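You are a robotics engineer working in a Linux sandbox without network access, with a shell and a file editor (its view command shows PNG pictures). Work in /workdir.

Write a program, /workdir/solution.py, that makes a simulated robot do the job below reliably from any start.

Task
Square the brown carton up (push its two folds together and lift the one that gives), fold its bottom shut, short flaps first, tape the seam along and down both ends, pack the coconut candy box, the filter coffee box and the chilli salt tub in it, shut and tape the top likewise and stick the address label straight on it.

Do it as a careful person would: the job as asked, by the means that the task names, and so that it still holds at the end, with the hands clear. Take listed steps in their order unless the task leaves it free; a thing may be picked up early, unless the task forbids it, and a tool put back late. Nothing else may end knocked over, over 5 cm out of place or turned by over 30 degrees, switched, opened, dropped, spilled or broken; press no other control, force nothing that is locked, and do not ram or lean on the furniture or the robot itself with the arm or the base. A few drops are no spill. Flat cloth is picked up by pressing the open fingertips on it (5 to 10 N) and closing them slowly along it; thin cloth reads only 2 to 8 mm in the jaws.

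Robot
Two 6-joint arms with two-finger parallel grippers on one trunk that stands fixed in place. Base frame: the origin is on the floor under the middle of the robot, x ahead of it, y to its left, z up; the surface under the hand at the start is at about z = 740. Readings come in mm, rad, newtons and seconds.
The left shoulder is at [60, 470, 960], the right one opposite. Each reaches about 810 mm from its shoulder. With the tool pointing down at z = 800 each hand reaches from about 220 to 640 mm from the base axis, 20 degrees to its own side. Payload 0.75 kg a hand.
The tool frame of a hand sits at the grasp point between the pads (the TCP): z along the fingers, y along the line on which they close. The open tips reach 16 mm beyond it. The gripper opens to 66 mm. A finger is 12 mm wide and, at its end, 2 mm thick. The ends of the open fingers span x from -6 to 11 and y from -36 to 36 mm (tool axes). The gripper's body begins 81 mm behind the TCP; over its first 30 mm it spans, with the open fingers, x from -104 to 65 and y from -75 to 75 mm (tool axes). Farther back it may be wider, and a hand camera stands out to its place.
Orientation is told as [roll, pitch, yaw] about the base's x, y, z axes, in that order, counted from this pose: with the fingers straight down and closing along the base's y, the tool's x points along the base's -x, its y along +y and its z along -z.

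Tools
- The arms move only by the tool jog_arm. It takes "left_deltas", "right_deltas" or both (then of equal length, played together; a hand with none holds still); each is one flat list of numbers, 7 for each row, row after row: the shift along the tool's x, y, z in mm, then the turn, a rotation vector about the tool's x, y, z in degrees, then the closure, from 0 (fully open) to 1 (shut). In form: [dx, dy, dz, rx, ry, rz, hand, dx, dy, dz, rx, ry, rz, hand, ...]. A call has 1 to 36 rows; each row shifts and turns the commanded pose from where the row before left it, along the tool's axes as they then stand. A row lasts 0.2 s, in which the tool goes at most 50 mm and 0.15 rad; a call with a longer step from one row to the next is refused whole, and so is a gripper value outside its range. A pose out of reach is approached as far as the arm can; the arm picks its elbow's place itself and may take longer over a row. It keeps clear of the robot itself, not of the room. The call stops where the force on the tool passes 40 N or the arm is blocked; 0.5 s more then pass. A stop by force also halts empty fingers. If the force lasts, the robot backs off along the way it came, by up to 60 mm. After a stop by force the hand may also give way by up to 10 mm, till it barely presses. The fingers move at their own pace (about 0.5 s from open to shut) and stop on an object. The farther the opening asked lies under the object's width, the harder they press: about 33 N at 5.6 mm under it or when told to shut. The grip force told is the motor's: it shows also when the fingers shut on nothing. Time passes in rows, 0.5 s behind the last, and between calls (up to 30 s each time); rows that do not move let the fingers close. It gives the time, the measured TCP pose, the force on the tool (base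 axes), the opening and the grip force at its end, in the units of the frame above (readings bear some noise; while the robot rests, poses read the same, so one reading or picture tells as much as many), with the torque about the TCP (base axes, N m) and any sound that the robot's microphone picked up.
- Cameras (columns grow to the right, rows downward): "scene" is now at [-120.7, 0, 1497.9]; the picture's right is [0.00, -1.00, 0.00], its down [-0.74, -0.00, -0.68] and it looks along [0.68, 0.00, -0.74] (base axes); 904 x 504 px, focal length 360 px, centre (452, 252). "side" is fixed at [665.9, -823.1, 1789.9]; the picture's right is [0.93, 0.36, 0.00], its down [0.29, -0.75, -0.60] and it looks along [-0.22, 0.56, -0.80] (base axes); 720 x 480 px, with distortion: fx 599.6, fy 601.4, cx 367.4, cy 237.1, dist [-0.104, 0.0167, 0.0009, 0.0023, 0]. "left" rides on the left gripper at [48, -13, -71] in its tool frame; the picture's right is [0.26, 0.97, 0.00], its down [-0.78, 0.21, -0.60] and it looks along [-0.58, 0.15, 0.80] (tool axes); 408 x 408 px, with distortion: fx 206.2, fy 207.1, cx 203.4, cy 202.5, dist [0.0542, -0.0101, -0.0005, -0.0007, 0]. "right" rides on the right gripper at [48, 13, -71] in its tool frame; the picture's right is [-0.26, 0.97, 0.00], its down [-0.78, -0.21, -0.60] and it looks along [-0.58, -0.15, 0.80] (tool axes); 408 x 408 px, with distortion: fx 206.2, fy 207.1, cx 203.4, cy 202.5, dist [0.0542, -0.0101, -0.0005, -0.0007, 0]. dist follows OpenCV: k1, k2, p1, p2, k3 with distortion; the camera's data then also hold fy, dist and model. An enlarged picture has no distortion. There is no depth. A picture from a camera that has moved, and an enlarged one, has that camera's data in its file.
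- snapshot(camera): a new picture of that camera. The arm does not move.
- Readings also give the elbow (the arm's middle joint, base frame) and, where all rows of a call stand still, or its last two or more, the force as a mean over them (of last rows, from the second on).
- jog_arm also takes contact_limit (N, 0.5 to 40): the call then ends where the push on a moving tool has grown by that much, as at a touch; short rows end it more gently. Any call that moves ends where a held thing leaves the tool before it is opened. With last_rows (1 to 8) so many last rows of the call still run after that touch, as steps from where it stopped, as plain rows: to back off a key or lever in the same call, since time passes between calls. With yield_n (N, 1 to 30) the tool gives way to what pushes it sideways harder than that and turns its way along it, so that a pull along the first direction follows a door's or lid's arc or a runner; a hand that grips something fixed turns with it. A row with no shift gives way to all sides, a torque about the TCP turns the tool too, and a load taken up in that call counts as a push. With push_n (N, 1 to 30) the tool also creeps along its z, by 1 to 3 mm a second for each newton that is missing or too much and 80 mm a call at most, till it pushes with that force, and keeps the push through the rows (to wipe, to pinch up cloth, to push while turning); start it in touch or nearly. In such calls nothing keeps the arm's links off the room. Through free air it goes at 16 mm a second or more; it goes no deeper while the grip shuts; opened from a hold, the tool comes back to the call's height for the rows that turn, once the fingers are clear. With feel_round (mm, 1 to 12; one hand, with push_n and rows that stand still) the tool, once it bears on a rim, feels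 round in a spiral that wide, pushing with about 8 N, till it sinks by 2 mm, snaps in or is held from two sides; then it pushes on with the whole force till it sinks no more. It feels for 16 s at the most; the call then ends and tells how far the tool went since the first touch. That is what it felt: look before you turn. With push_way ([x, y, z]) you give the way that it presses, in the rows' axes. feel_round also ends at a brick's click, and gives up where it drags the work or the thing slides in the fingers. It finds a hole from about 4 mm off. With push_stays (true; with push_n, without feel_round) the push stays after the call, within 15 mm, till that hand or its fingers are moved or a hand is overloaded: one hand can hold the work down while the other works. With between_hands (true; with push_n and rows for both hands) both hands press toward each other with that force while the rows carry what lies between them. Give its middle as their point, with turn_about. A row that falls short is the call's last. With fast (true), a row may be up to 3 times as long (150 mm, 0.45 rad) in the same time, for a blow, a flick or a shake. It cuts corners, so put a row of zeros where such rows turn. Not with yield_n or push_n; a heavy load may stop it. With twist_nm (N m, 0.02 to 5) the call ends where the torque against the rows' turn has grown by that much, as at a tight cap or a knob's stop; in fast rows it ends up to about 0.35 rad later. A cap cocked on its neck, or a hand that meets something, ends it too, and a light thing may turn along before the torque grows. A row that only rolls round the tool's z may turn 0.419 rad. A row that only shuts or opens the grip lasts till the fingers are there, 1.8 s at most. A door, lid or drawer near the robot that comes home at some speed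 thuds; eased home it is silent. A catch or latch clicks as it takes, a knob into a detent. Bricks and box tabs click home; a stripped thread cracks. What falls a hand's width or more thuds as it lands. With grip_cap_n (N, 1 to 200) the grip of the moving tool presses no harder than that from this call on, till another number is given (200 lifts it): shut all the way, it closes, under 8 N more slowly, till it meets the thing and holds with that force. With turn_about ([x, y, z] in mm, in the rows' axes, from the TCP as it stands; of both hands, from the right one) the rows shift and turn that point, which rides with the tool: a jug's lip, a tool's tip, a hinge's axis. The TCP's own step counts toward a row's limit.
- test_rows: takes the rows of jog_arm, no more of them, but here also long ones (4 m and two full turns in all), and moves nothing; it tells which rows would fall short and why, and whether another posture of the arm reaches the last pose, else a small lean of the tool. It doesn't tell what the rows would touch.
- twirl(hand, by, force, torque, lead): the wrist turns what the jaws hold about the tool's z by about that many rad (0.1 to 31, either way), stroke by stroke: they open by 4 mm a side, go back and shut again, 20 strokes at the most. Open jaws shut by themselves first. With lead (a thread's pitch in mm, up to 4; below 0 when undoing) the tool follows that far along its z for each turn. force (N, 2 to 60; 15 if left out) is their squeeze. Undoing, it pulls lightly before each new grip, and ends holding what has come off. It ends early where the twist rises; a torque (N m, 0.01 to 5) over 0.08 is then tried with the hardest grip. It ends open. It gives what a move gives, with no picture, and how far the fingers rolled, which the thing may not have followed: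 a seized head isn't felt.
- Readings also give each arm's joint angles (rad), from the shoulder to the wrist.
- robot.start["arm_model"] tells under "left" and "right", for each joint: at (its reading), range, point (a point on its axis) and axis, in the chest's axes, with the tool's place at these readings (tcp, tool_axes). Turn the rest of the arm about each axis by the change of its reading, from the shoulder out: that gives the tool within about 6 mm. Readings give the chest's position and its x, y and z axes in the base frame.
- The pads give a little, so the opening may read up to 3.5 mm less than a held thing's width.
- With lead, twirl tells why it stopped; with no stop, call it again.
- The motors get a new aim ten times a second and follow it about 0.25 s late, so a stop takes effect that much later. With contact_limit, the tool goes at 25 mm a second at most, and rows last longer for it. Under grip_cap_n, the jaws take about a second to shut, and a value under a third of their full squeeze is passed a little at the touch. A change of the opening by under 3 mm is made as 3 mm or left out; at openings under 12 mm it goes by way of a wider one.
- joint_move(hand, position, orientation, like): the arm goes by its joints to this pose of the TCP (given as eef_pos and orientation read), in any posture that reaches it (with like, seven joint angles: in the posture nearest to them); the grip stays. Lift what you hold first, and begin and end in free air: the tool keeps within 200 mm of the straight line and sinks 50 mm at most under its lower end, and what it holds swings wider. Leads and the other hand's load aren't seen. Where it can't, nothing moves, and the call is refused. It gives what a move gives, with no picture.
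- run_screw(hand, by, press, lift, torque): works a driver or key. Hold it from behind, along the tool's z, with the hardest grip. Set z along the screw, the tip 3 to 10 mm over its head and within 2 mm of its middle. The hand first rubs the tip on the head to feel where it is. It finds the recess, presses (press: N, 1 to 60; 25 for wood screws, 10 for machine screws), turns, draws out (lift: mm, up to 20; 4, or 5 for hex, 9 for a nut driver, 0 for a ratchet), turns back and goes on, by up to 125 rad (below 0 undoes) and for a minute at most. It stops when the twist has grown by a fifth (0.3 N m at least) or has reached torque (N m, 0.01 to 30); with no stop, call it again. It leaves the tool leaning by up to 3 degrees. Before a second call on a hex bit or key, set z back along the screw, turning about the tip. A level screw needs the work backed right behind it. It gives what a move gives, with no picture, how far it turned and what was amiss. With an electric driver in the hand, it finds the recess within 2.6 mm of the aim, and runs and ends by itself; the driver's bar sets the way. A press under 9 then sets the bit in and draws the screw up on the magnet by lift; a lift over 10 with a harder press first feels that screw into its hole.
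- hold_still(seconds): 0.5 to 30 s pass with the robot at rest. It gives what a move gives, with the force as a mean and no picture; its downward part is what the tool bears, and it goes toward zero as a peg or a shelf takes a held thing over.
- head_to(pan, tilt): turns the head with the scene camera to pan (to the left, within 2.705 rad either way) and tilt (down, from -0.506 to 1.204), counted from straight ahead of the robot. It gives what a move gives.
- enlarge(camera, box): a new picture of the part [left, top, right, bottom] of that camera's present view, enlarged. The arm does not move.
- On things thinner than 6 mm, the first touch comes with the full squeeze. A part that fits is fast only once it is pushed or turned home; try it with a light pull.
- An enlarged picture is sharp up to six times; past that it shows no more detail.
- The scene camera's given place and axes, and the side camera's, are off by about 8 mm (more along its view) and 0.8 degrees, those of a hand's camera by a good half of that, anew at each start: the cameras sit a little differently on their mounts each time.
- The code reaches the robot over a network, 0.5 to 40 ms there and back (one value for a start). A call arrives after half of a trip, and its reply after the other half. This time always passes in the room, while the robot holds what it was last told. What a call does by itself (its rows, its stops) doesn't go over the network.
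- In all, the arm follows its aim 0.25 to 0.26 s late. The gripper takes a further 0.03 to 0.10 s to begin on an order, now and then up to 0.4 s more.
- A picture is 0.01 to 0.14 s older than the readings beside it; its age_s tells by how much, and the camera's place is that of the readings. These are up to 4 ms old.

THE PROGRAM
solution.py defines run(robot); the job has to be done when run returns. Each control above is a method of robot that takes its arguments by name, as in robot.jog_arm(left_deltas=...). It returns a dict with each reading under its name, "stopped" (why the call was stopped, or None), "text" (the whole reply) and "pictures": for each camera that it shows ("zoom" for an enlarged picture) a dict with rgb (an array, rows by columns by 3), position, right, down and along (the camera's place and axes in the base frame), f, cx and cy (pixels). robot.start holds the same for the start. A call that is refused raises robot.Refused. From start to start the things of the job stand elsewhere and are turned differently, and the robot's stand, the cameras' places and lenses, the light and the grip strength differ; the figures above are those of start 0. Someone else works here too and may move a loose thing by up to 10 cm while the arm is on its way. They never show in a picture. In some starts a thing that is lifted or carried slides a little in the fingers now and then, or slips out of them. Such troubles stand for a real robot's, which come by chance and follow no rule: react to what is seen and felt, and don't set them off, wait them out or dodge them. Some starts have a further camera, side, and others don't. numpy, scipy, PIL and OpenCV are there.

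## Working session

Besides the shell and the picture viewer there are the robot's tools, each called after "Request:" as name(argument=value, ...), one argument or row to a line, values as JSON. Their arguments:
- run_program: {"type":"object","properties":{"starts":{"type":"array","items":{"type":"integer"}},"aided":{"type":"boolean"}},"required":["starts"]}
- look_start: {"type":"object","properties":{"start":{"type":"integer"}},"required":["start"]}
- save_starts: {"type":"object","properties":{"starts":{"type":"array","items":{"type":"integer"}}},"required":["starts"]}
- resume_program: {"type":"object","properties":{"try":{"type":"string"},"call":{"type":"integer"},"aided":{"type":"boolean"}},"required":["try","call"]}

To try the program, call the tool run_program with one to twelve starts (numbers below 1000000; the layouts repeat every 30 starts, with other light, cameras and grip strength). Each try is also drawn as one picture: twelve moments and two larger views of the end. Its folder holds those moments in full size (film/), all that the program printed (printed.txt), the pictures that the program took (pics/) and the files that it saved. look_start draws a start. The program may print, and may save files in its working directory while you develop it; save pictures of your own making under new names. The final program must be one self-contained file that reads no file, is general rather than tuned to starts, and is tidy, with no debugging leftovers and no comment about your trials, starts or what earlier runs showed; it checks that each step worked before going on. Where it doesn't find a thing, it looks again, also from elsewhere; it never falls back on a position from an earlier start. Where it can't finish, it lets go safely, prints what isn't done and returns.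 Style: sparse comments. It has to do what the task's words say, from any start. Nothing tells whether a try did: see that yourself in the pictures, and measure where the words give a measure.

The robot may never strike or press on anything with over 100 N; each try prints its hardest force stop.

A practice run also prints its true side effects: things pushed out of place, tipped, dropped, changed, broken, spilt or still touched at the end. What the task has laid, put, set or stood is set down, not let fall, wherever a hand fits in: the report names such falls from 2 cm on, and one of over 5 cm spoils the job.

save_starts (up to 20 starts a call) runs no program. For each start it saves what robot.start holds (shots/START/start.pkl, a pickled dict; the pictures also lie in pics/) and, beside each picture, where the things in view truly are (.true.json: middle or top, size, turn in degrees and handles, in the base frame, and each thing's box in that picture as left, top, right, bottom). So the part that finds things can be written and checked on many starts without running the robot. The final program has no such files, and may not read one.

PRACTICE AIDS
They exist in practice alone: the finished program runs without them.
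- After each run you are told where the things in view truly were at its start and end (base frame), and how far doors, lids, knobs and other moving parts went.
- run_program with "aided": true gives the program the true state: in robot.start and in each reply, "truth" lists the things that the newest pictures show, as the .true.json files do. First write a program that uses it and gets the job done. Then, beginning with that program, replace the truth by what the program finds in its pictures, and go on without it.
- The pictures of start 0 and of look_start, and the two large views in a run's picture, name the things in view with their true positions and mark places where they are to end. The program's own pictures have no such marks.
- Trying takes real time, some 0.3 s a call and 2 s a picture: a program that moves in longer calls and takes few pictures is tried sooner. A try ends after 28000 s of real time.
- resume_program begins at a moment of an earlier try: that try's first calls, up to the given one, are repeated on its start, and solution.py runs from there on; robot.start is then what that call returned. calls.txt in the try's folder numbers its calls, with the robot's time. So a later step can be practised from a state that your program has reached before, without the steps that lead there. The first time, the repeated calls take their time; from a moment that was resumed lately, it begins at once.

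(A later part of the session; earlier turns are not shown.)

View /workdir/v/a.png

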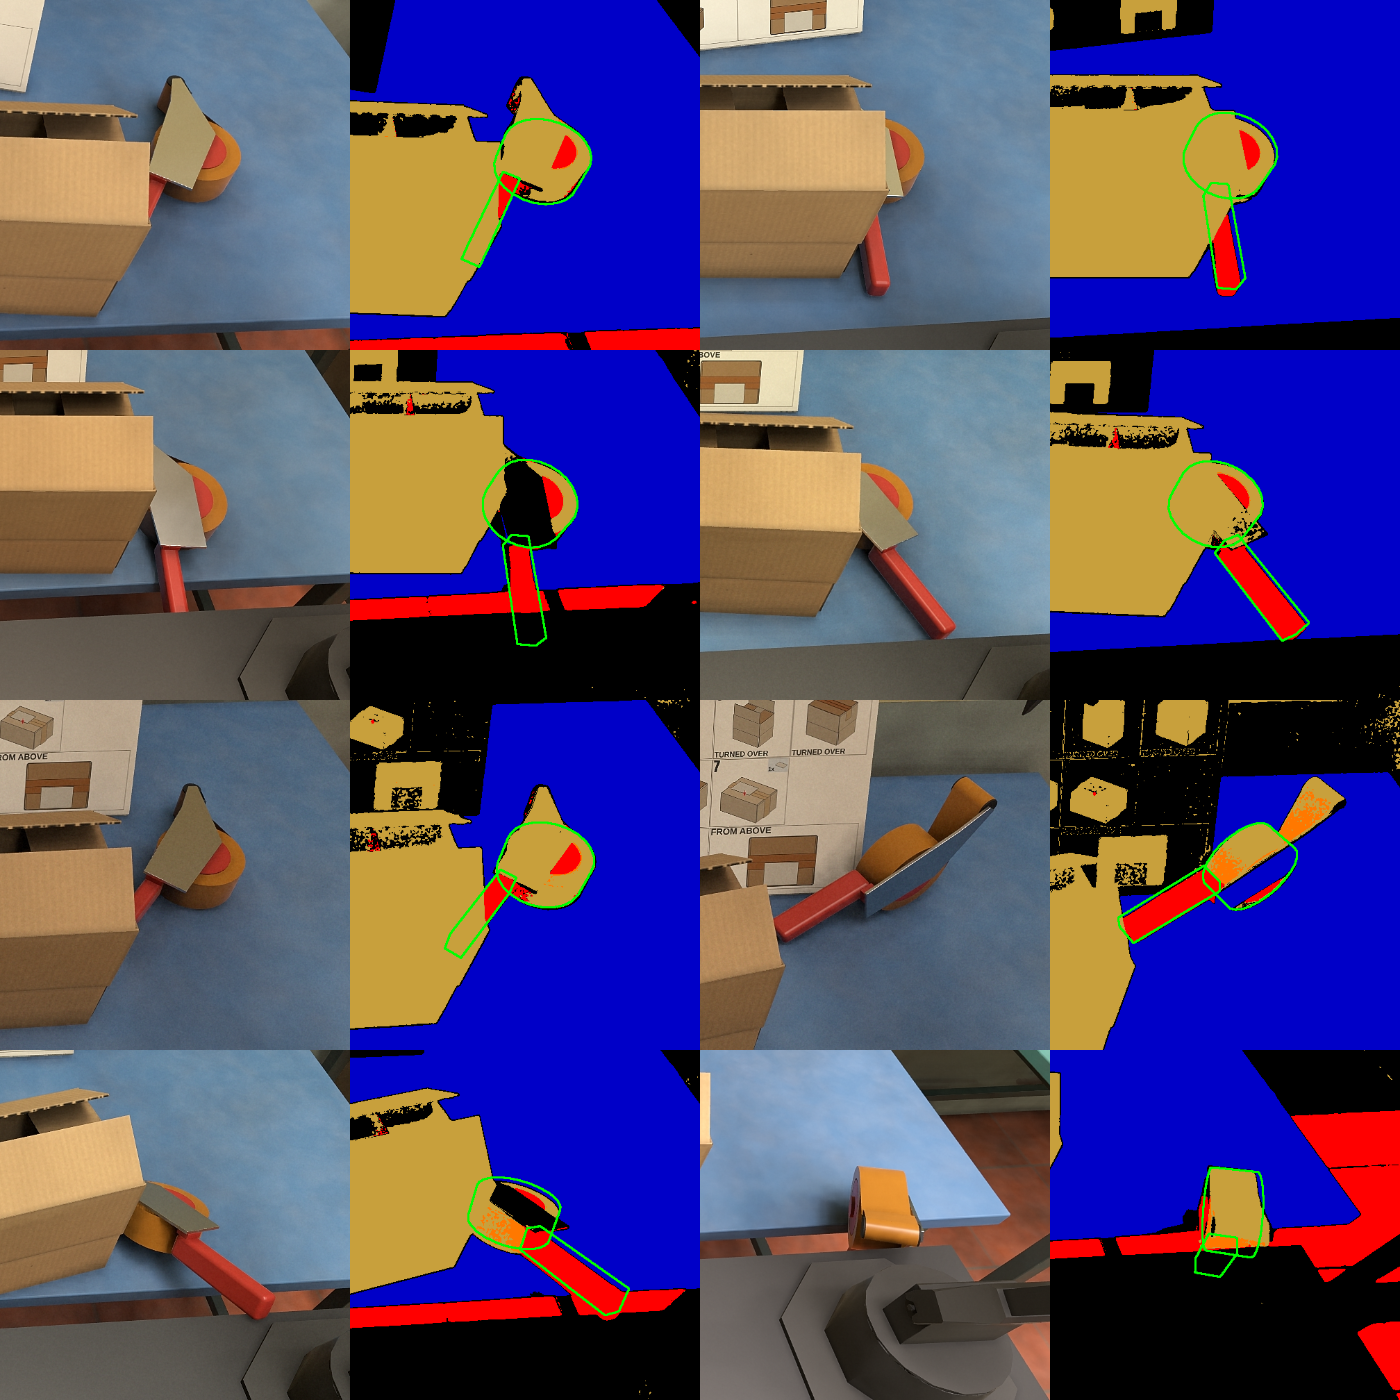

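```bash
cd /workdir && ls && ls src dev keep && wc -l src/*.py && cat mkfinal.sh
```

```text
dev
fitk.py
fitlag.py
fitlag2.py
keep
lay.py
mk.sh
mk2.sh
mk3.sh
mkfinal.sh
mont.py
pics
runs
shots
solution.py
src
st.py
stages.txt
stages2.txt
start0
t1.py
t10.py
t11.py
t12.py
t13.py
t2.py
t3.py
t4.py
t5.py
t6.py
t7.py
t8.py
t9.py
tab.py
v
dev:
bot.py
caltest.py
drop.py
drop2.py
dry.py
e1.py
e10.py
e11.py
e2.py
e3.py
e4.py
e5.py
e6.py
e7.py
e8.py
e9.py
edge.py
edges.pkl
ends.py
f.sh
fake.py
falltest.py
guns.pkl
hometest.py
kin.py
l.sh
l3.py
l5.py
l6.py
l7.py
layouts.py
lg.sh
load.py
mont.py
off.py
r.py
rollstat.py
s1.py
s2.py
s3.py
s4.py
sub.py
tail.py
viz.py
x1.py
x2.py
x3.py
x4.py

keep:
sol_092.py
src_092

src:
a_geom.py
b_robot.py
c_vision.py
d_start.py
e_erect.py
f_close.py
g_tape.py
h_pack.py
i_label.py
z_run.py
  154 src/a_geom.py
  283 src/b_robot.py
  376 src/c_vision.py
  164 src/d_start.py
  276 src/e_erect.py
  121 src/f_close.py
  302 src/g_tape.py
  208 src/h_pack.py
  117 src/i_label.py
   49 src/z_run.py
 2050 total
#!/bin/bash
# final build: drops '# DEV' lines
cat src/[a-z]_*.py | grep -v '# DEV$' | sed 's/  # FINAL$//' > solution.py
python3 -c "import solution"
```

```bash
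cd /workdir && cat src/g_tape.py
```

```text
# ---------------------------------------------------------------- the tape gun

IN_LINE = frame(-X, Z)


def gun_in_hand(tilt, slip, across):
    """The gun's pose in the tool's axes."""
    R = Rx(1) @ Ry(tilt) @ IN_LINE
    return Pose(vec(across, 0, 6) + R @ (X * slip - GRIP), R)


def find_held_gun(sight, hand):
    def placed(*parts):
        return lambda *x: [hand.place(gun_in_hand(*x).place(points)) for points in parts]

    layer = placed(GUN_HANDLE, GUN_ROLL), ['card', 'red'], ['table', 'white']
    x, quality = sight.fit([layer], [(tilt, 0, -4) for tilt in range(-45, 31, 15)], (4, 6, 3), doubt=vec(90, 20, 4))
    print('held gun', x.round(1), round(quality, 2), gun_in_hand(*x).at(*ROLLER).round(1), end=' ')  # DEV
    if quality < .7 or abs(x[1]) > 45 or sight.share(placed(GUN_ROLL)(*x), 'card') < .15:
        raise Failed('the tape gun is not seen in the hand')
    return x


def see_held_gun(job):
    """Look at the hanging gun edge-on, and make its roller the working point."""
    rig, right = job.rig, job.right
    hand = Pose(*right.now[:2])
    x = find_held_gun(rig.look(hand.at(0, 0, 100), 320), hand)
    job.gun = gun_in_hand(*x)
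    right.load = job.gun.at(30, 0, 0), Z * 4.5
    print(gun_rel(job))  # DEV
    return x[0]


def see_gun(job, expected):
    find, height = (find_gun, 260) if job.gun_left else (find_fallen_gun, 460)
    return search(job.rig, lambda sight: find(sight, expected), expected.P, height)


def showing_gun(job, lean=0):
    P = vec(job.work[0], -490, TABLE + 290)
    return Way(P, Rz(heading(P - job.rig.wide.origin) + 90) @ Ry(-lean) @ DOWN, 0)


def tip_gun_over(job, gun):
    """Press on top of the roll and draw it towards the plate, until the gun falls off its edge."""
    right, top = job.right, gun.at(35, 9, -4) + Z * 54
    R = aimed(heading(top - SHOULDER['right']), 80)
    path = [Way(top - gun.R[:, 2] * by + Z * up, R, 0, -Z * force)
            for by, up, force in ((0, 90, 0), (0, 20, 0), (0, 0, 0), (0, 0, 6), (45, 0, 6), (90, -17, 3), (90, 90, 0))]
    right.enter(path)
    right.go(*path[1:], step=12)
    right.park()
    gun = see_gun(job, gun)
    if abs(gun.R[2, 2]) < .5:
        raise Failed('the tape gun stays on its edge')
    return gun


def reaches_left_end(job):
    """Whether the gun is tilted far enough in the fingers for that."""
    ways = [rolling(job, ON_END + 12, DOWN_END, 3), rolling(job, ON_END - 10, LID + 6, 8)]
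    return job.right.best_posture([way.moved(-way.R @ job.gun.at(*ROLLER)) for way in ways])[0] > .27


def take_gun(job):
    """Lift the gun by its handle; its weight swings it down until it hangs in line with the fingers."""
    right = job.right
    right.withdraw()
    gun = see_gun(job, job.gun_home)
    if abs(gun.R[2, 2]) < .5:
        gun = tip_gun_over(job, gun)
    right.work_with(ZERO)

    def way(up, lean, ahead=0, gap=58, twist=1.):
        """An upturned gun is taken with the hand turned round, a far one is drawn nearer as it rises."""
        yaw, upturned, P = heading(gun.R[:, 0]), gun.R[2, 2] < 0, gun.at(*GRIP)
        out = (P - SHOULDER['right']) * vec(1, 1, 0)
        nearer = unit(out) * max(0, norm(out) - 470) * up / 250 * (not gap)
        turn = np.clip(wrap(yaw + 180 * upturned - heading(out)), -168, 168) * twist
        return Way(P + Rz(yaw) @ vec(ahead, 0, up) - nearer, Rz(heading(out) + turn) @ Ry(lean if upturned else -lean) @ DOWN, gap)

    def path(lean):
        untwist = [way(260, 0, -20, 0, .5)] * bool(gun.R[2, 2] < 0 or abs(gun.yaw) > 80)
        return [way(110, lean), way(40, lean), way(0, lean), way(80, lean, 10, 0), way(160, lean / 2, 0, 0),
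                way(250, 0, -20, 0), *untwist, showing_gun(job)]

    slant = max((15, 0, -18), key=lambda lean: min(right.best_posture(path(lean))[0], .03))
    right.enter(path(slant))
    if job.gun_left:
        gun = see_gun(job, gun)
        if norm(gun.P - job.gun_left.P) > 15:
            job.gun_home = gun
        job.gun_left = gun
    ways = path(slant)
    right.go(*ways[:2])
    right.go(ways[2], step=15)
    right.grip(0, grip_cap_n=200)
    if not 15 < right.gap < 28:
        right.grip(58)
        raise Failed('the handle of the tape gun is not in the fingers')
    job.gun, job.gun_left = gun_in_hand(0, 0, -4), None
    right.mind('tape gun')
    right.load = Z * 60, Z * 3.5
    right.go(*ways[3:], step=20)
    lean = 17 - see_held_gun(job)
    for _ in range(3):
        right.go(showing_gun(job, lean), turn=.08, hold=2)
        right.go(showing_gun(job, 10), turn=.08, hold=1)
        if see_held_gun(job) > 9 and reaches_left_end(job):
            break
        lean += 10
    right.work_with(job.gun.at(*ROLLER))


def put_gun_back(job):
    """Stand the gun on its nose and let it down about that."""
    right, home = job.right, job.gun_home
    tilt = heading(job.gun.R[::-2, 0])
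    right.work_with(ZERO)

    def way(pitch, lean, up=0):
        P = home.at(141, -17, -29) + home.R @ Ry(pitch) @ vec(-235, 0, 29)
        return Way(P + Z * up, home.R @ Ry(-lean) @ DOWN, 0)

    right.go(way(70, tilt + 20, 70), way(70, tilt + 20, 20), turn=.1)
    right.load = Z * 60, Z * 3
    right.go(way(68, tilt + 20), way(50, 28), way(30, 20), way(15, 15), way(0, 15, -1), step=14)
    right.load = ZERO, ZERO
    print('laid', lags(job), truth_gun(job).P)  # DEV
    right.grip(50)
    job.gun = None
    right.shift(Z * 130, step=25)
    right.work_with(TIP)
    gun = search(job.rig, lambda sight: find_gun(sight, home), home.P)
    print('back', gun.P - home.P, gun.yaw - home.yaw)  # DEV
    if norm(gun.P - home.P) > 35 or abs(wrap(gun.yaw - home.yaw)) > 20:
        raise Failed('the tape gun is not back in its place')
    job.gun_left = gun


def return_gun(job):
    """Fetch the gun if it has fallen, or was not seen back in its place."""
    if not job.gun_left:
        take_gun(job)
        put_gun_back(job)


# ---------------------------------------------------------------- taping

END = HALF_LENGTH + BOARD
ON_TOP, ON_END, DOWN_END = LID + 12.5, END + 12.5, LID - 66


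def rolling(job, y, z, slant, x=0):
    """The roller at that place over the seam, with the gun slanting to the right."""
    box = job.box
    return Way(box.at(x + (-2, 0, -8, 6, -14, 12)[job.tries % 6], y, z), box.R @ Rx(slant) @ DOWN @ IN_LINE @ job.gun.R.T, 0)


def hover(job, *stations):
    job.right.go(*[rolling(job, *station) for station in stations], turn=.1)


def stroke(job, push, *stations):
    """Set the roller on at the first station with just that force, and roll it through the others."""
    rig, left, right = job.rig, job.left, job.right
    push, ways = job.box.R @ push, [rolling(job, *station) for station in stations]
    hold = left.goal
    braced = hold.pushing(hold.F - push * vec(.7, .7, 0))
    trace(job, 'hover')  # DEV
    right.go(ways[0].moved(-14 * unit(push)), step=12)
    rig.both((braced, right.goal.pushing(push)), step=5)
    rig.settle(right)
    trace(job, 'on')  # DEV
    miss = right.goal.P - ways[0].P
    for way in ways[1:]:
        rig.both((braced, way.moved(miss).pushing(push)), step=10, turn=.08)
        trace(job, 'at')  # DEV
    rig.both((hold, ways[-1].moved(-10 * unit(push))), step=12)


def bare_spots(sight, box, spots):
    """Those of the spots (y, z) on the seam's line that look no different from the card beside them."""
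    def tint(y, z, xs):
        return sight.tint(box.place(cuboid(xs, (y,), (z,))))

    print([round(norm(tint(*spot, range(-9, 10, 2)) - tint(*spot, [*range(-62, -40, 2), *range(42, 64, 2)])), 2) for spot in spots])  # DEV
    return [spot for spot in spots
            if norm(tint(*spot, range(-9, 10, 2)) - tint(*spot, [*range(-62, -40, 2), *range(42, 64, 2)])) < .07]


def seam_is_bare(job):
    return len(bare_spots(job.rig.look(job.box.at(0, 0, LID), 260), job.box, [(y, LID) for y in range(-45, 20, 10)])) > 3


def tack(job):
    """A first piece of tape keeps the long flaps down."""
    hover(job, (-240, ON_TOP + 10, 30), (-130, ON_TOP + 40, 40), (0, ON_TOP + 18, 40, 3))
    stroke(job, -Z * 8, (0, ON_TOP, 40, 3), (-70, ON_TOP, 40, 3))
    hover(job, (-220, ON_TOP + 50, 40))
    if seam_is_bare(job):
        raise Failed('the tape has not taken')


def holding(box, x, height=0):
    return Way(box.at(x, 50, LID + height), box.R @ aimed(-42, 35), 0)


def hold_down(job, x):
    """The left fingertips press on the top, x from the seam."""
    left, box = job.left, job.box
    left.go(Way(left.goal.P), Way(left.goal.P + Z * 10), holding(box, x, 20), step=20)
    left.go(holding(box, x, 4), holding(box, x, 4).pushing(-Z * 20), step=10)
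    job.rig.settle(left)


def run_tape(job):
    """Up the left end, along the seam and down the right end, where the blade cuts."""
    left, box = job.left, job.box
    left.withdraw()
    left.enter([holding(box, -54, 30).backed(60), holding(box, -54), holding(box, 0)])
    unmoved(job, SHUT)
    hold_down(job, -54)
    hover(job, (-110, ON_TOP + 45, 38), (ON_END + 22, ON_TOP + 25, 25), (ON_END + 18, LID - 20, 12), (ON_END + 12, DOWN_END, 3))
    stroke(job, -Y * 6, (ON_END - 10, DOWN_END, 3), (ON_END - 10, LID + 6, 8))
    hover(job, (ON_END + 5, ON_TOP + 20, 15), (60, ON_TOP + 18, 25, 2))
    stroke(job, -Z * 8, (60, ON_TOP, 25, 2), (95, ON_TOP, 25, 2), (-END - 25, ON_TOP, 30, 7))
    hover(job, (-ON_END - 40, ON_TOP + 5, 45), (-ON_END - 25, LID - 20, 64))
    hold_down(job, 0)
    stroke(job, Y * 7, *[(-ON_END - 4, LID - depth, slant) for depth, slant in ((20, 64), (5, 64), (56, 64), (56, 42))])
    hover(job, (-ON_END - 120, DOWN_END + 30, 30))
    trace(job, 'off')  # DEV
    left.withdraw()


def clear_gun(job):
    """From wherever the roller is, take the gun up and to the right of the carton."""
    right, box = job.right, job.box
    _, y, z = (right.now.P - box.P) @ box.R
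    if right.point[2] > 100 and y > -ON_END - 60:
        aside = 20 * np.sign(y) * (z < LID + 8)
        right.go(right.now.moved(box.R @ vec(0, aside, 10)), rolling(job, y + aside, ON_TOP + 40, 25 if y > 0 else 40),
                 rolling(job, -220, ON_TOP + 50, 40), step=20)


def check_tape(job):
    rig, box = job.rig, job.box
    views = at_ends(Pose(box.at(0, 0, LID + 10), box.R), END + 80, 32, 0, OPEN)
    rig.enter([raised(views, 40), views])
    rig.both(views)
    box = see_box(job, SHUT)
    bare = bare_spots(rig.look(box.at(0, 0, LID), 260), box, [(y, LID) for y in range(-104, 105, 13)])
    for arm in rig.arms:
        bare += bare_spots(arm.look(), box, [(END * arm.outward[1], LID - depth) for depth in (12, 23, 34, 45)])
    return bare


def tape(job):
    if not job.taped:
        hold_flaps(job)
        see_box(job, SHUT)
        take_gun(job)
        if seam_is_bare(job):
            tack(job)
        run_tape(job)
        job.taped = True
        put_gun_back(job)
    bare, job.taped = check_tape(job), False
    if bare:
        raise Failed('the tape does not cover the seam and both ends')


def turn_over(job):
    """Squeeze the end walls at the carton's balance and roll it upright."""
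    rig, start = job.rig, see_box(job, SHUT)
    end = vec(*job.work[:2], UPRIGHT)
    first, high, last = INVERTED - 10, INVERTED + 45, UPRIGHT + 10

    def held(u, z, dip, reach=112):
        P = start.P + (end - start.P) * u
        return at_ends(Pose(vec(*P[:2], z), Rz(start.yaw * (1 - u))), reach, dip, 180 - 180 * u)

    carry = [held(0, first + 30, -8)] + [held(u, high, 14 * u - 7) for u in np.linspace(0, 1, 13)[1:-1]] + [held(1, INVERTED, 7)]
    away = held(1, last + 70, 30, 190)
    rig.enter([held(0, high, -20, 190), held(0, first, -20, 140)] + carry + [held(1, last, 30), away])
    unmoved(job, SHUT)
    rig.both(held(0, first + 10, -20, 150), held(0, first, -20, 130))
    rig.both(held(0, first, -20), squeezing(held(0, first, -20), 16), step=10, hold=1)
    print('squeeze', lags(job), truth_box(job))  # DEV
    rig.both(squeezing(carry[0], 16), step=10)
    print('lifted', lags(job), truth_box(job))  # DEV
    rig.both(*[squeezing(pair, 16) for pair in carry[1:]], step=20, turn=.1)
    print('rolled', lags(job), truth_box(job))  # DEV
    rig.both(*[squeezing(held(1, last + up, dip), 16) for up, dip in ((32, 13), (12, 23), (-4, 30))], step=12, hold=1)
    print('down', lags(job), truth_box(job))  # DEV
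    rig.both(held(1, last - 2, 30), held(1, last + 2, 30, 125), step=8)
    rig.both(away)
    job.box, job.folded = Pose(end, np.eye(3)), False
    see_box(job, STRAIGHT)
```

```bash
cd /workdir && cat src/z_run.py && cat src/b_robot.py
```

```text
# ---------------------------------------------------------------- the job

STEPS = [('finding the things', survey, 2), ('squaring the carton up', square_up, 5), ('standing it bottom up', stand, 3),
         ('folding the bottom shut', shut, 4), ('taping the bottom', tape, 6), ('putting the tape gun down', return_gun, 4),
         ('turning the carton upright', turn_over, 3), ('packing the goods', pack, 8), ('folding the top shut', shut, 4),
         ('taping the top', tape, 6), ('sticking the label on', stick_label, 4), ('putting the tape gun back', return_gun, 4)]


def let_go(job):
    """Put the tape gun down if it is in the hand, and park both arms."""
    for _ in range(3):
        try:
            if job.gun and job.right.held:
                clear_gun(job)
                put_gun_back(job)
            job.gun = None
            return job.rig.withdraw()
        except Failed as failure:
            print('While letting go:', failure)
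    with suppress(Failed):
        job.rig.park()


def attempt(job, name, step, tries):
    tries = min(tries, TRIES)  # DEV
    for job.tries in range(tries):
        try:
            step(job)
            return True
        except Failed as failure:
            print(f'Trouble {name}: {failure}.')
            trouble(job, failure)  # DEV
            let_go(job)
    return False


def run(robot):
    job = Job(Rig(robot))
    begin(job)  # DEV
    for done, step in enumerate(STEPS):
        if done < job.done: continue  # DEV
        if done >= LAST: return  # DEV
        if not attempt(job, *step):
            print('Not done:', ', '.join(name for name, _, _ in STEPS[done:]) + '.')
            return
        job.done = done + 1; mark(job, step[1].__name__)  # DEV
    print('The carton is packed, taped and labelled.')


# ---------------------------------------------------------------- motion

class Way(namedtuple('Way', 'P R gap F', defaults=(None, None, None, ZERO))):
    """A waypoint: place of the working point, tool axes, opening and force to exert."""

    def moved(self, shift):
        return self._replace(P=self.P + shift)

    def backed(self, by):
        return self.moved(-by * self.R[:, 2])

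    def pushing(self, force):
        return self._replace(F=force)

    def opened(self, gap):
        return self._replace(gap=gap)

    def after(self, last):
        return Way(*(old if new is None else new for new, old in zip(self, last)))

    def towards(self, end, rows):
        turn = rotvec(self.R.T @ end.R)
        return [Way(self.P + (end.P - self.P) * u, self.R @ rot(turn * u), end.gap, self.F + (end.F - self.F) * u)
                for u in np.arange(1, rows + 1) / rows]


def raised(ways, by):
    return [way.moved(Z * by) for way in ways]


class Arm:
    """One arm, in calibrated coordinates: `zero` is what its joint readings lack, `mount` what its base's place lacks."""

    def __init__(self, rig, side, reply):
        self.rig, self.side = rig, side
        self.outward = Y if side == 'left' else -Y
        self.zero, self.mount, self.sense = np.zeros(6), ZERO, np.zeros(6)
        self.point, self.load = TIP, (ZERO, ZERO)
        self.goal, self.held = Way(gap=OPEN), None
        self.table_colour = find_table_colour(reply['pictures'][side]['rgb'])
        self.read(reply)
        self.resync()

    def read(self, reply):
        self.motors = np.delete(vec(*reply[self.side + '_joint angles']), 2) * JOINT_SIGN[self.side]
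        self.told = (vec(*reply[self.side + '_eef_pos']),
                     Rotation.from_euler('xyz', reply[self.side + '_orientation']).as_matrix() @ DOWN)
        self.gap = reply[self.side + '_grip_width']

    def way_at(self, q):
        p, R = chain(self.side, q)[:2]
        return Way(p + self.mount + R @ self.point, R, self.goal.gap)

    def tcp(self, way):
        return way.P - way.R @ self.point - self.mount, way.R

    @property
    def now(self):
        return self.way_at(self.motors + self.zero)

    def resync(self):
        self.sent, self.plan, self.goal = self.told, self.motors + self.zero, self.now

    def work_with(self, point):
        self.goal = self.goal.moved(self.goal.R @ (point - self.point))
        self.point = point

    def rows_to(self, start, end, step, turn):
        shift = max(norm(end.P - start.P), norm(end.P - start.P - (end.R - start.R) @ self.point))
        return max(1, math.ceil(max(shift / step, norm(rotvec(start.R.T @ end.R)) / turn, norm(end.F - start.F) / min(4, .4 * step))))

    def room(self, q, ways):
        """The least room (rad) that the joints keep on the way from q through the waypoints."""
        least, last = 1, self.way_at(q)
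        for way in ways:
            way = way.after(last)
            for w in last.towards(way, self.rows_to(last, way, 20, .07)):
                following = nearest_posture(self.side, *self.tcp(w), q)
                if following is None:
                    return -9
                least = min(least, (following - LOW).min(), (HIGH - following).min(), .7 - np.abs(following - q).max())
                q = following
            last = way
        return least

    def best_posture(self, ways):
        options = [(self.room(q, ways), q) for q in postures(self.side, *self.tcp(ways[0]))]
        return max(options, key=lambda o: min(o[0], .3) + .02 * (o[1][4] > 0), default=(-9, None))

    def joints(self, way, q):
        q = nearest_posture(self.side, *self.tcp(way), q)
        if q is None or (q < LOW - .03).any() or (q > HIGH).any():
            raise Failed(f'the {self.side} arm cannot reach {way.P.round()}')
        return q

    def row(self, way):
        """The next jog row; its aim leads the waypoint by what the soft joints will yield."""
        q = self.joints(way, self.plan)
        self.sense = np.clip(self.sense + (q - self.plan) / .01, -1, 1)
        self.plan, self.goal = q, way
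        effort = torques(self.side, q, self.point, way.F) + torques(self.side, q, *self.load)
        p, R = chain(self.side, q - self.zero - lag(self.side, q, self.sense) + effort / STIFFNESS)[:2]
        p0, R0 = self.sent
        shift, turn = R0.T @ (p - p0), rotvec(R0.T @ R)
        shift, turn = shift / max(1, norm(shift) / 49.5), turn / max(1, norm(turn) / .148)
        self.sent = p0 + R0 @ shift, R0 @ rot(turn)
        return [float(v) for v in (*shift, *turn / DEG, 1 - way.gap / OPEN)]

    def look(self):
        """A picture of the hand's camera, placed by the calibrated joints."""
        picture = self.rig.call('enlarge', camera=self.side, box=[0, 0, 408, 408])['pictures']['zoom']
        sight = Sight(picture, np.zeros(6), self.table_colour)
        (p, R), now = self.told, self.now
        turn = now.R @ R.T
        sight.origin, sight.axes = now.P - now.R @ self.point + turn @ (sight.origin - p), sight.axes @ turn.T
        return sight

    def go(self, *ways, **options):
        self.rig.play({self: ways}, **options)

    def shift(self, by, **options):
        self.go(Way(self.goal.P + by), **options)

    def grip(self, gap, **options):
        self.held = None
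        self.go(self.goal.opened(gap), hold=3, **options)

    def mind(self, name):
        """From now on, notice if the fingers close further."""
        self.held = name, self.gap - 8

    def check_hold(self):
        if self.held and self.gap < self.held[1]:
            (name, _), self.held = self.held, None
            raise Failed(f'the {name} has slipped out of the fingers')

    def jump(self, q, splits=2):
        """Go to a posture by the joints, in halves if the whole move is refused."""
        p, R = chain(self.side, q - self.zero)[:2]
        try:
            reply = self.rig.call('joint_move', hand=self.side, position=p.tolist(),
                                  orientation=Rotation.from_matrix(R @ DOWN).as_euler('xyz').tolist(),
                                  like=np.insert((q - self.zero) * JOINT_SIGN[self.side], 2, 0).tolist())
        except Failed:
            print('refused', self.side, self.plan, q, splits)  # DEV
            if not splits:
                raise
            self.jump((self.plan + q) / 2, splits - 1)
            return self.jump(q, splits - 1)
        if reply['stopped']:
            self.resync()
            raise Failed(f'the {self.side} arm was stopped: {reply["stopped"]}')
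        self.sense = np.clip(self.sense + (q - self.plan) / .01, -1, 1)
        self.sent, self.plan, self.goal = (p, R), q, self.way_at(q)

    @property
    def parked(self):
        return np.abs(self.plan[:3] - PARKED).max() < .05

    def withdraw(self):
        """Stop pressing, draw the empty hand back and up, and park it."""
        self.load = ZERO, ZERO
        self.work_with(TIP)
        if self.parked:
            return
        here = self.now
        for back, up in ((30, 110), (60, 50), (80, 0), (0, 40)):
            way = here.backed(back).moved(Z * up)
            if self.room(self.plan, [here, way]) > 0:
                self.go(here, way, step=20)
                break
        else:
            self.rig.call('jog_arm', **{self.side + '_deltas': [0, 0, -20, 0, 0, 0, 1 - here.gap / OPEN] * 4})
            self.resync()
        self.park()

    def park(self):
        if not self.parked:
            self.jump(np.r_[PARKED, self.plan[3:]])

    def enter(self, ways):
        """Come from the parking place to the first waypoint, in a posture that can follow the others."""
        room, q = self.best_posture(ways)
        if room < 0:
            raise Failed(f'the {self.side} arm has no way through {[w.P.round().tolist() for w in ways]}')
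        self.park()
        self.jump(np.r_[PARKED, q[3:]])
        self.jump(q)
        self.go(ways[0])


class Rig:
    """Both arms and the cameras."""

    def __init__(self, robot):
        self.robot = robot
        self.left, self.right = self.arms = [Arm(self, side, robot.start) for side in ('left', 'right')]
        self.camera_error = np.zeros(6)
        self.wide = self.table_colour = None

    def call(self, tool, **arguments):
        try:
            reply = getattr(self.robot, tool)(**arguments)
        except self.robot.Refused as refusal:
            raise Failed(f'{tool} was refused: {refusal}') from None
        if 'left_eef_pos' in reply:
            for arm in self.arms:
                arm.read(reply)
        return reply

    def wait(self, seconds):
        self.call('hold_still', seconds=seconds)

    def play(self, paths, step=34, turn=.12, hold=0, **options):
        """Move the arms through equally many waypoints each, at most `step` and `turn` a row."""
        arms, rows = list(paths), []
        last, qs = [arm.goal for arm in arms], [arm.plan for arm in arms]
        for ends in zip(*paths.values()):
            ends = [way.after(old) for way, old in zip(ends, last)]
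            count = max(arm.rows_to(old, way, step, turn) for arm, old, way in zip(arms, last, ends))
            for ways in zip(*[old.towards(way, count) for old, way in zip(last, ends)]):
                following = [arm.joints(way, q) for arm, way, q in zip(arms, ways, qs)]
                parts = 1 + int(np.abs(np.subtract(following, qs)).max() / .22)
                rows += zip(*[old.towards(way, parts) for old, way in zip(last, ways)])
                last, qs = ways, following
        rows += [rows[-1]] * hold
        for _ in range(4 + len(rows) // 36):
            reply = self.call('jog_arm', **options, **{
                arm.side + '_deltas': [v for ways in rows[:36] for v in arm.row(ways[i])] for i, arm in enumerate(arms)})
            stop = reply['stopped'] or 'as far as the arm can' in reply['text'] and 'a pose is out of reach'
            lost = stop and 'left the tool' in stop
            if lost and any(arm.held for arm in arms):
                self.wait(1)
            for arm in arms * bool(stop):
                arm.resync()
            for arm in arms:
                arm.check_hold()
            done = lost and re.search(r'row (\d+)', stop)
            if stop and not done:
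                break
            rows = rows[min(int(done.group(1)), len(rows) - 1) if stop else 36:]
            if not rows:
                return
        raise Failed(stop)

    def settle(self, *arms):
        """Let the pressing hands go on until they bear on something with just their force."""
        for _ in range(8):
            misses = [unit(arm.goal.F) * ((arm.now.P - arm.goal.P) @ unit(arm.goal.F)) for arm in arms]
            if max(map(norm, misses)) < 1.5:
                break
            self.play({arm: [arm.goal.moved(miss)] for arm, miss in zip(arms, misses)})

    def both(self, *pairs, **options):
        self.play(dict(zip(self.arms, zip(*pairs))), **options)

    def enter(self, pairs):
        for arm, ways in zip(self.arms, zip(*pairs)):
            arm.enter(ways)

    def park(self):
        for arm in self.arms:
            arm.park()

    def withdraw(self):
        for arm in self.arms:
            arm.withdraw()

    def face(self, pan, tilt):
        self.call('head_to', pan=pan, tilt=tilt)
        self.wide = Sight(self.call('snapshot', camera='scene')['pictures']['scene'], self.camera_error)

    def look(self, P, height):
        """An enlarged scene picture about a place, `height` mm high there."""
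        wide = self.wide
        rows, columns = wide.rgb.shape[:2]
        half = vec(columns / rows, 1) * height * wide.scale(P) / 2
        u = wide.project(P)
        box = np.r_[np.maximum(u - half, 0), np.minimum(u + half, (columns, rows))]
        picture = self.call('enlarge', camera='scene', box=[int(v) for v in box])['pictures']['zoom']
        return Sight(picture, self.camera_error, self.table_colour)
```

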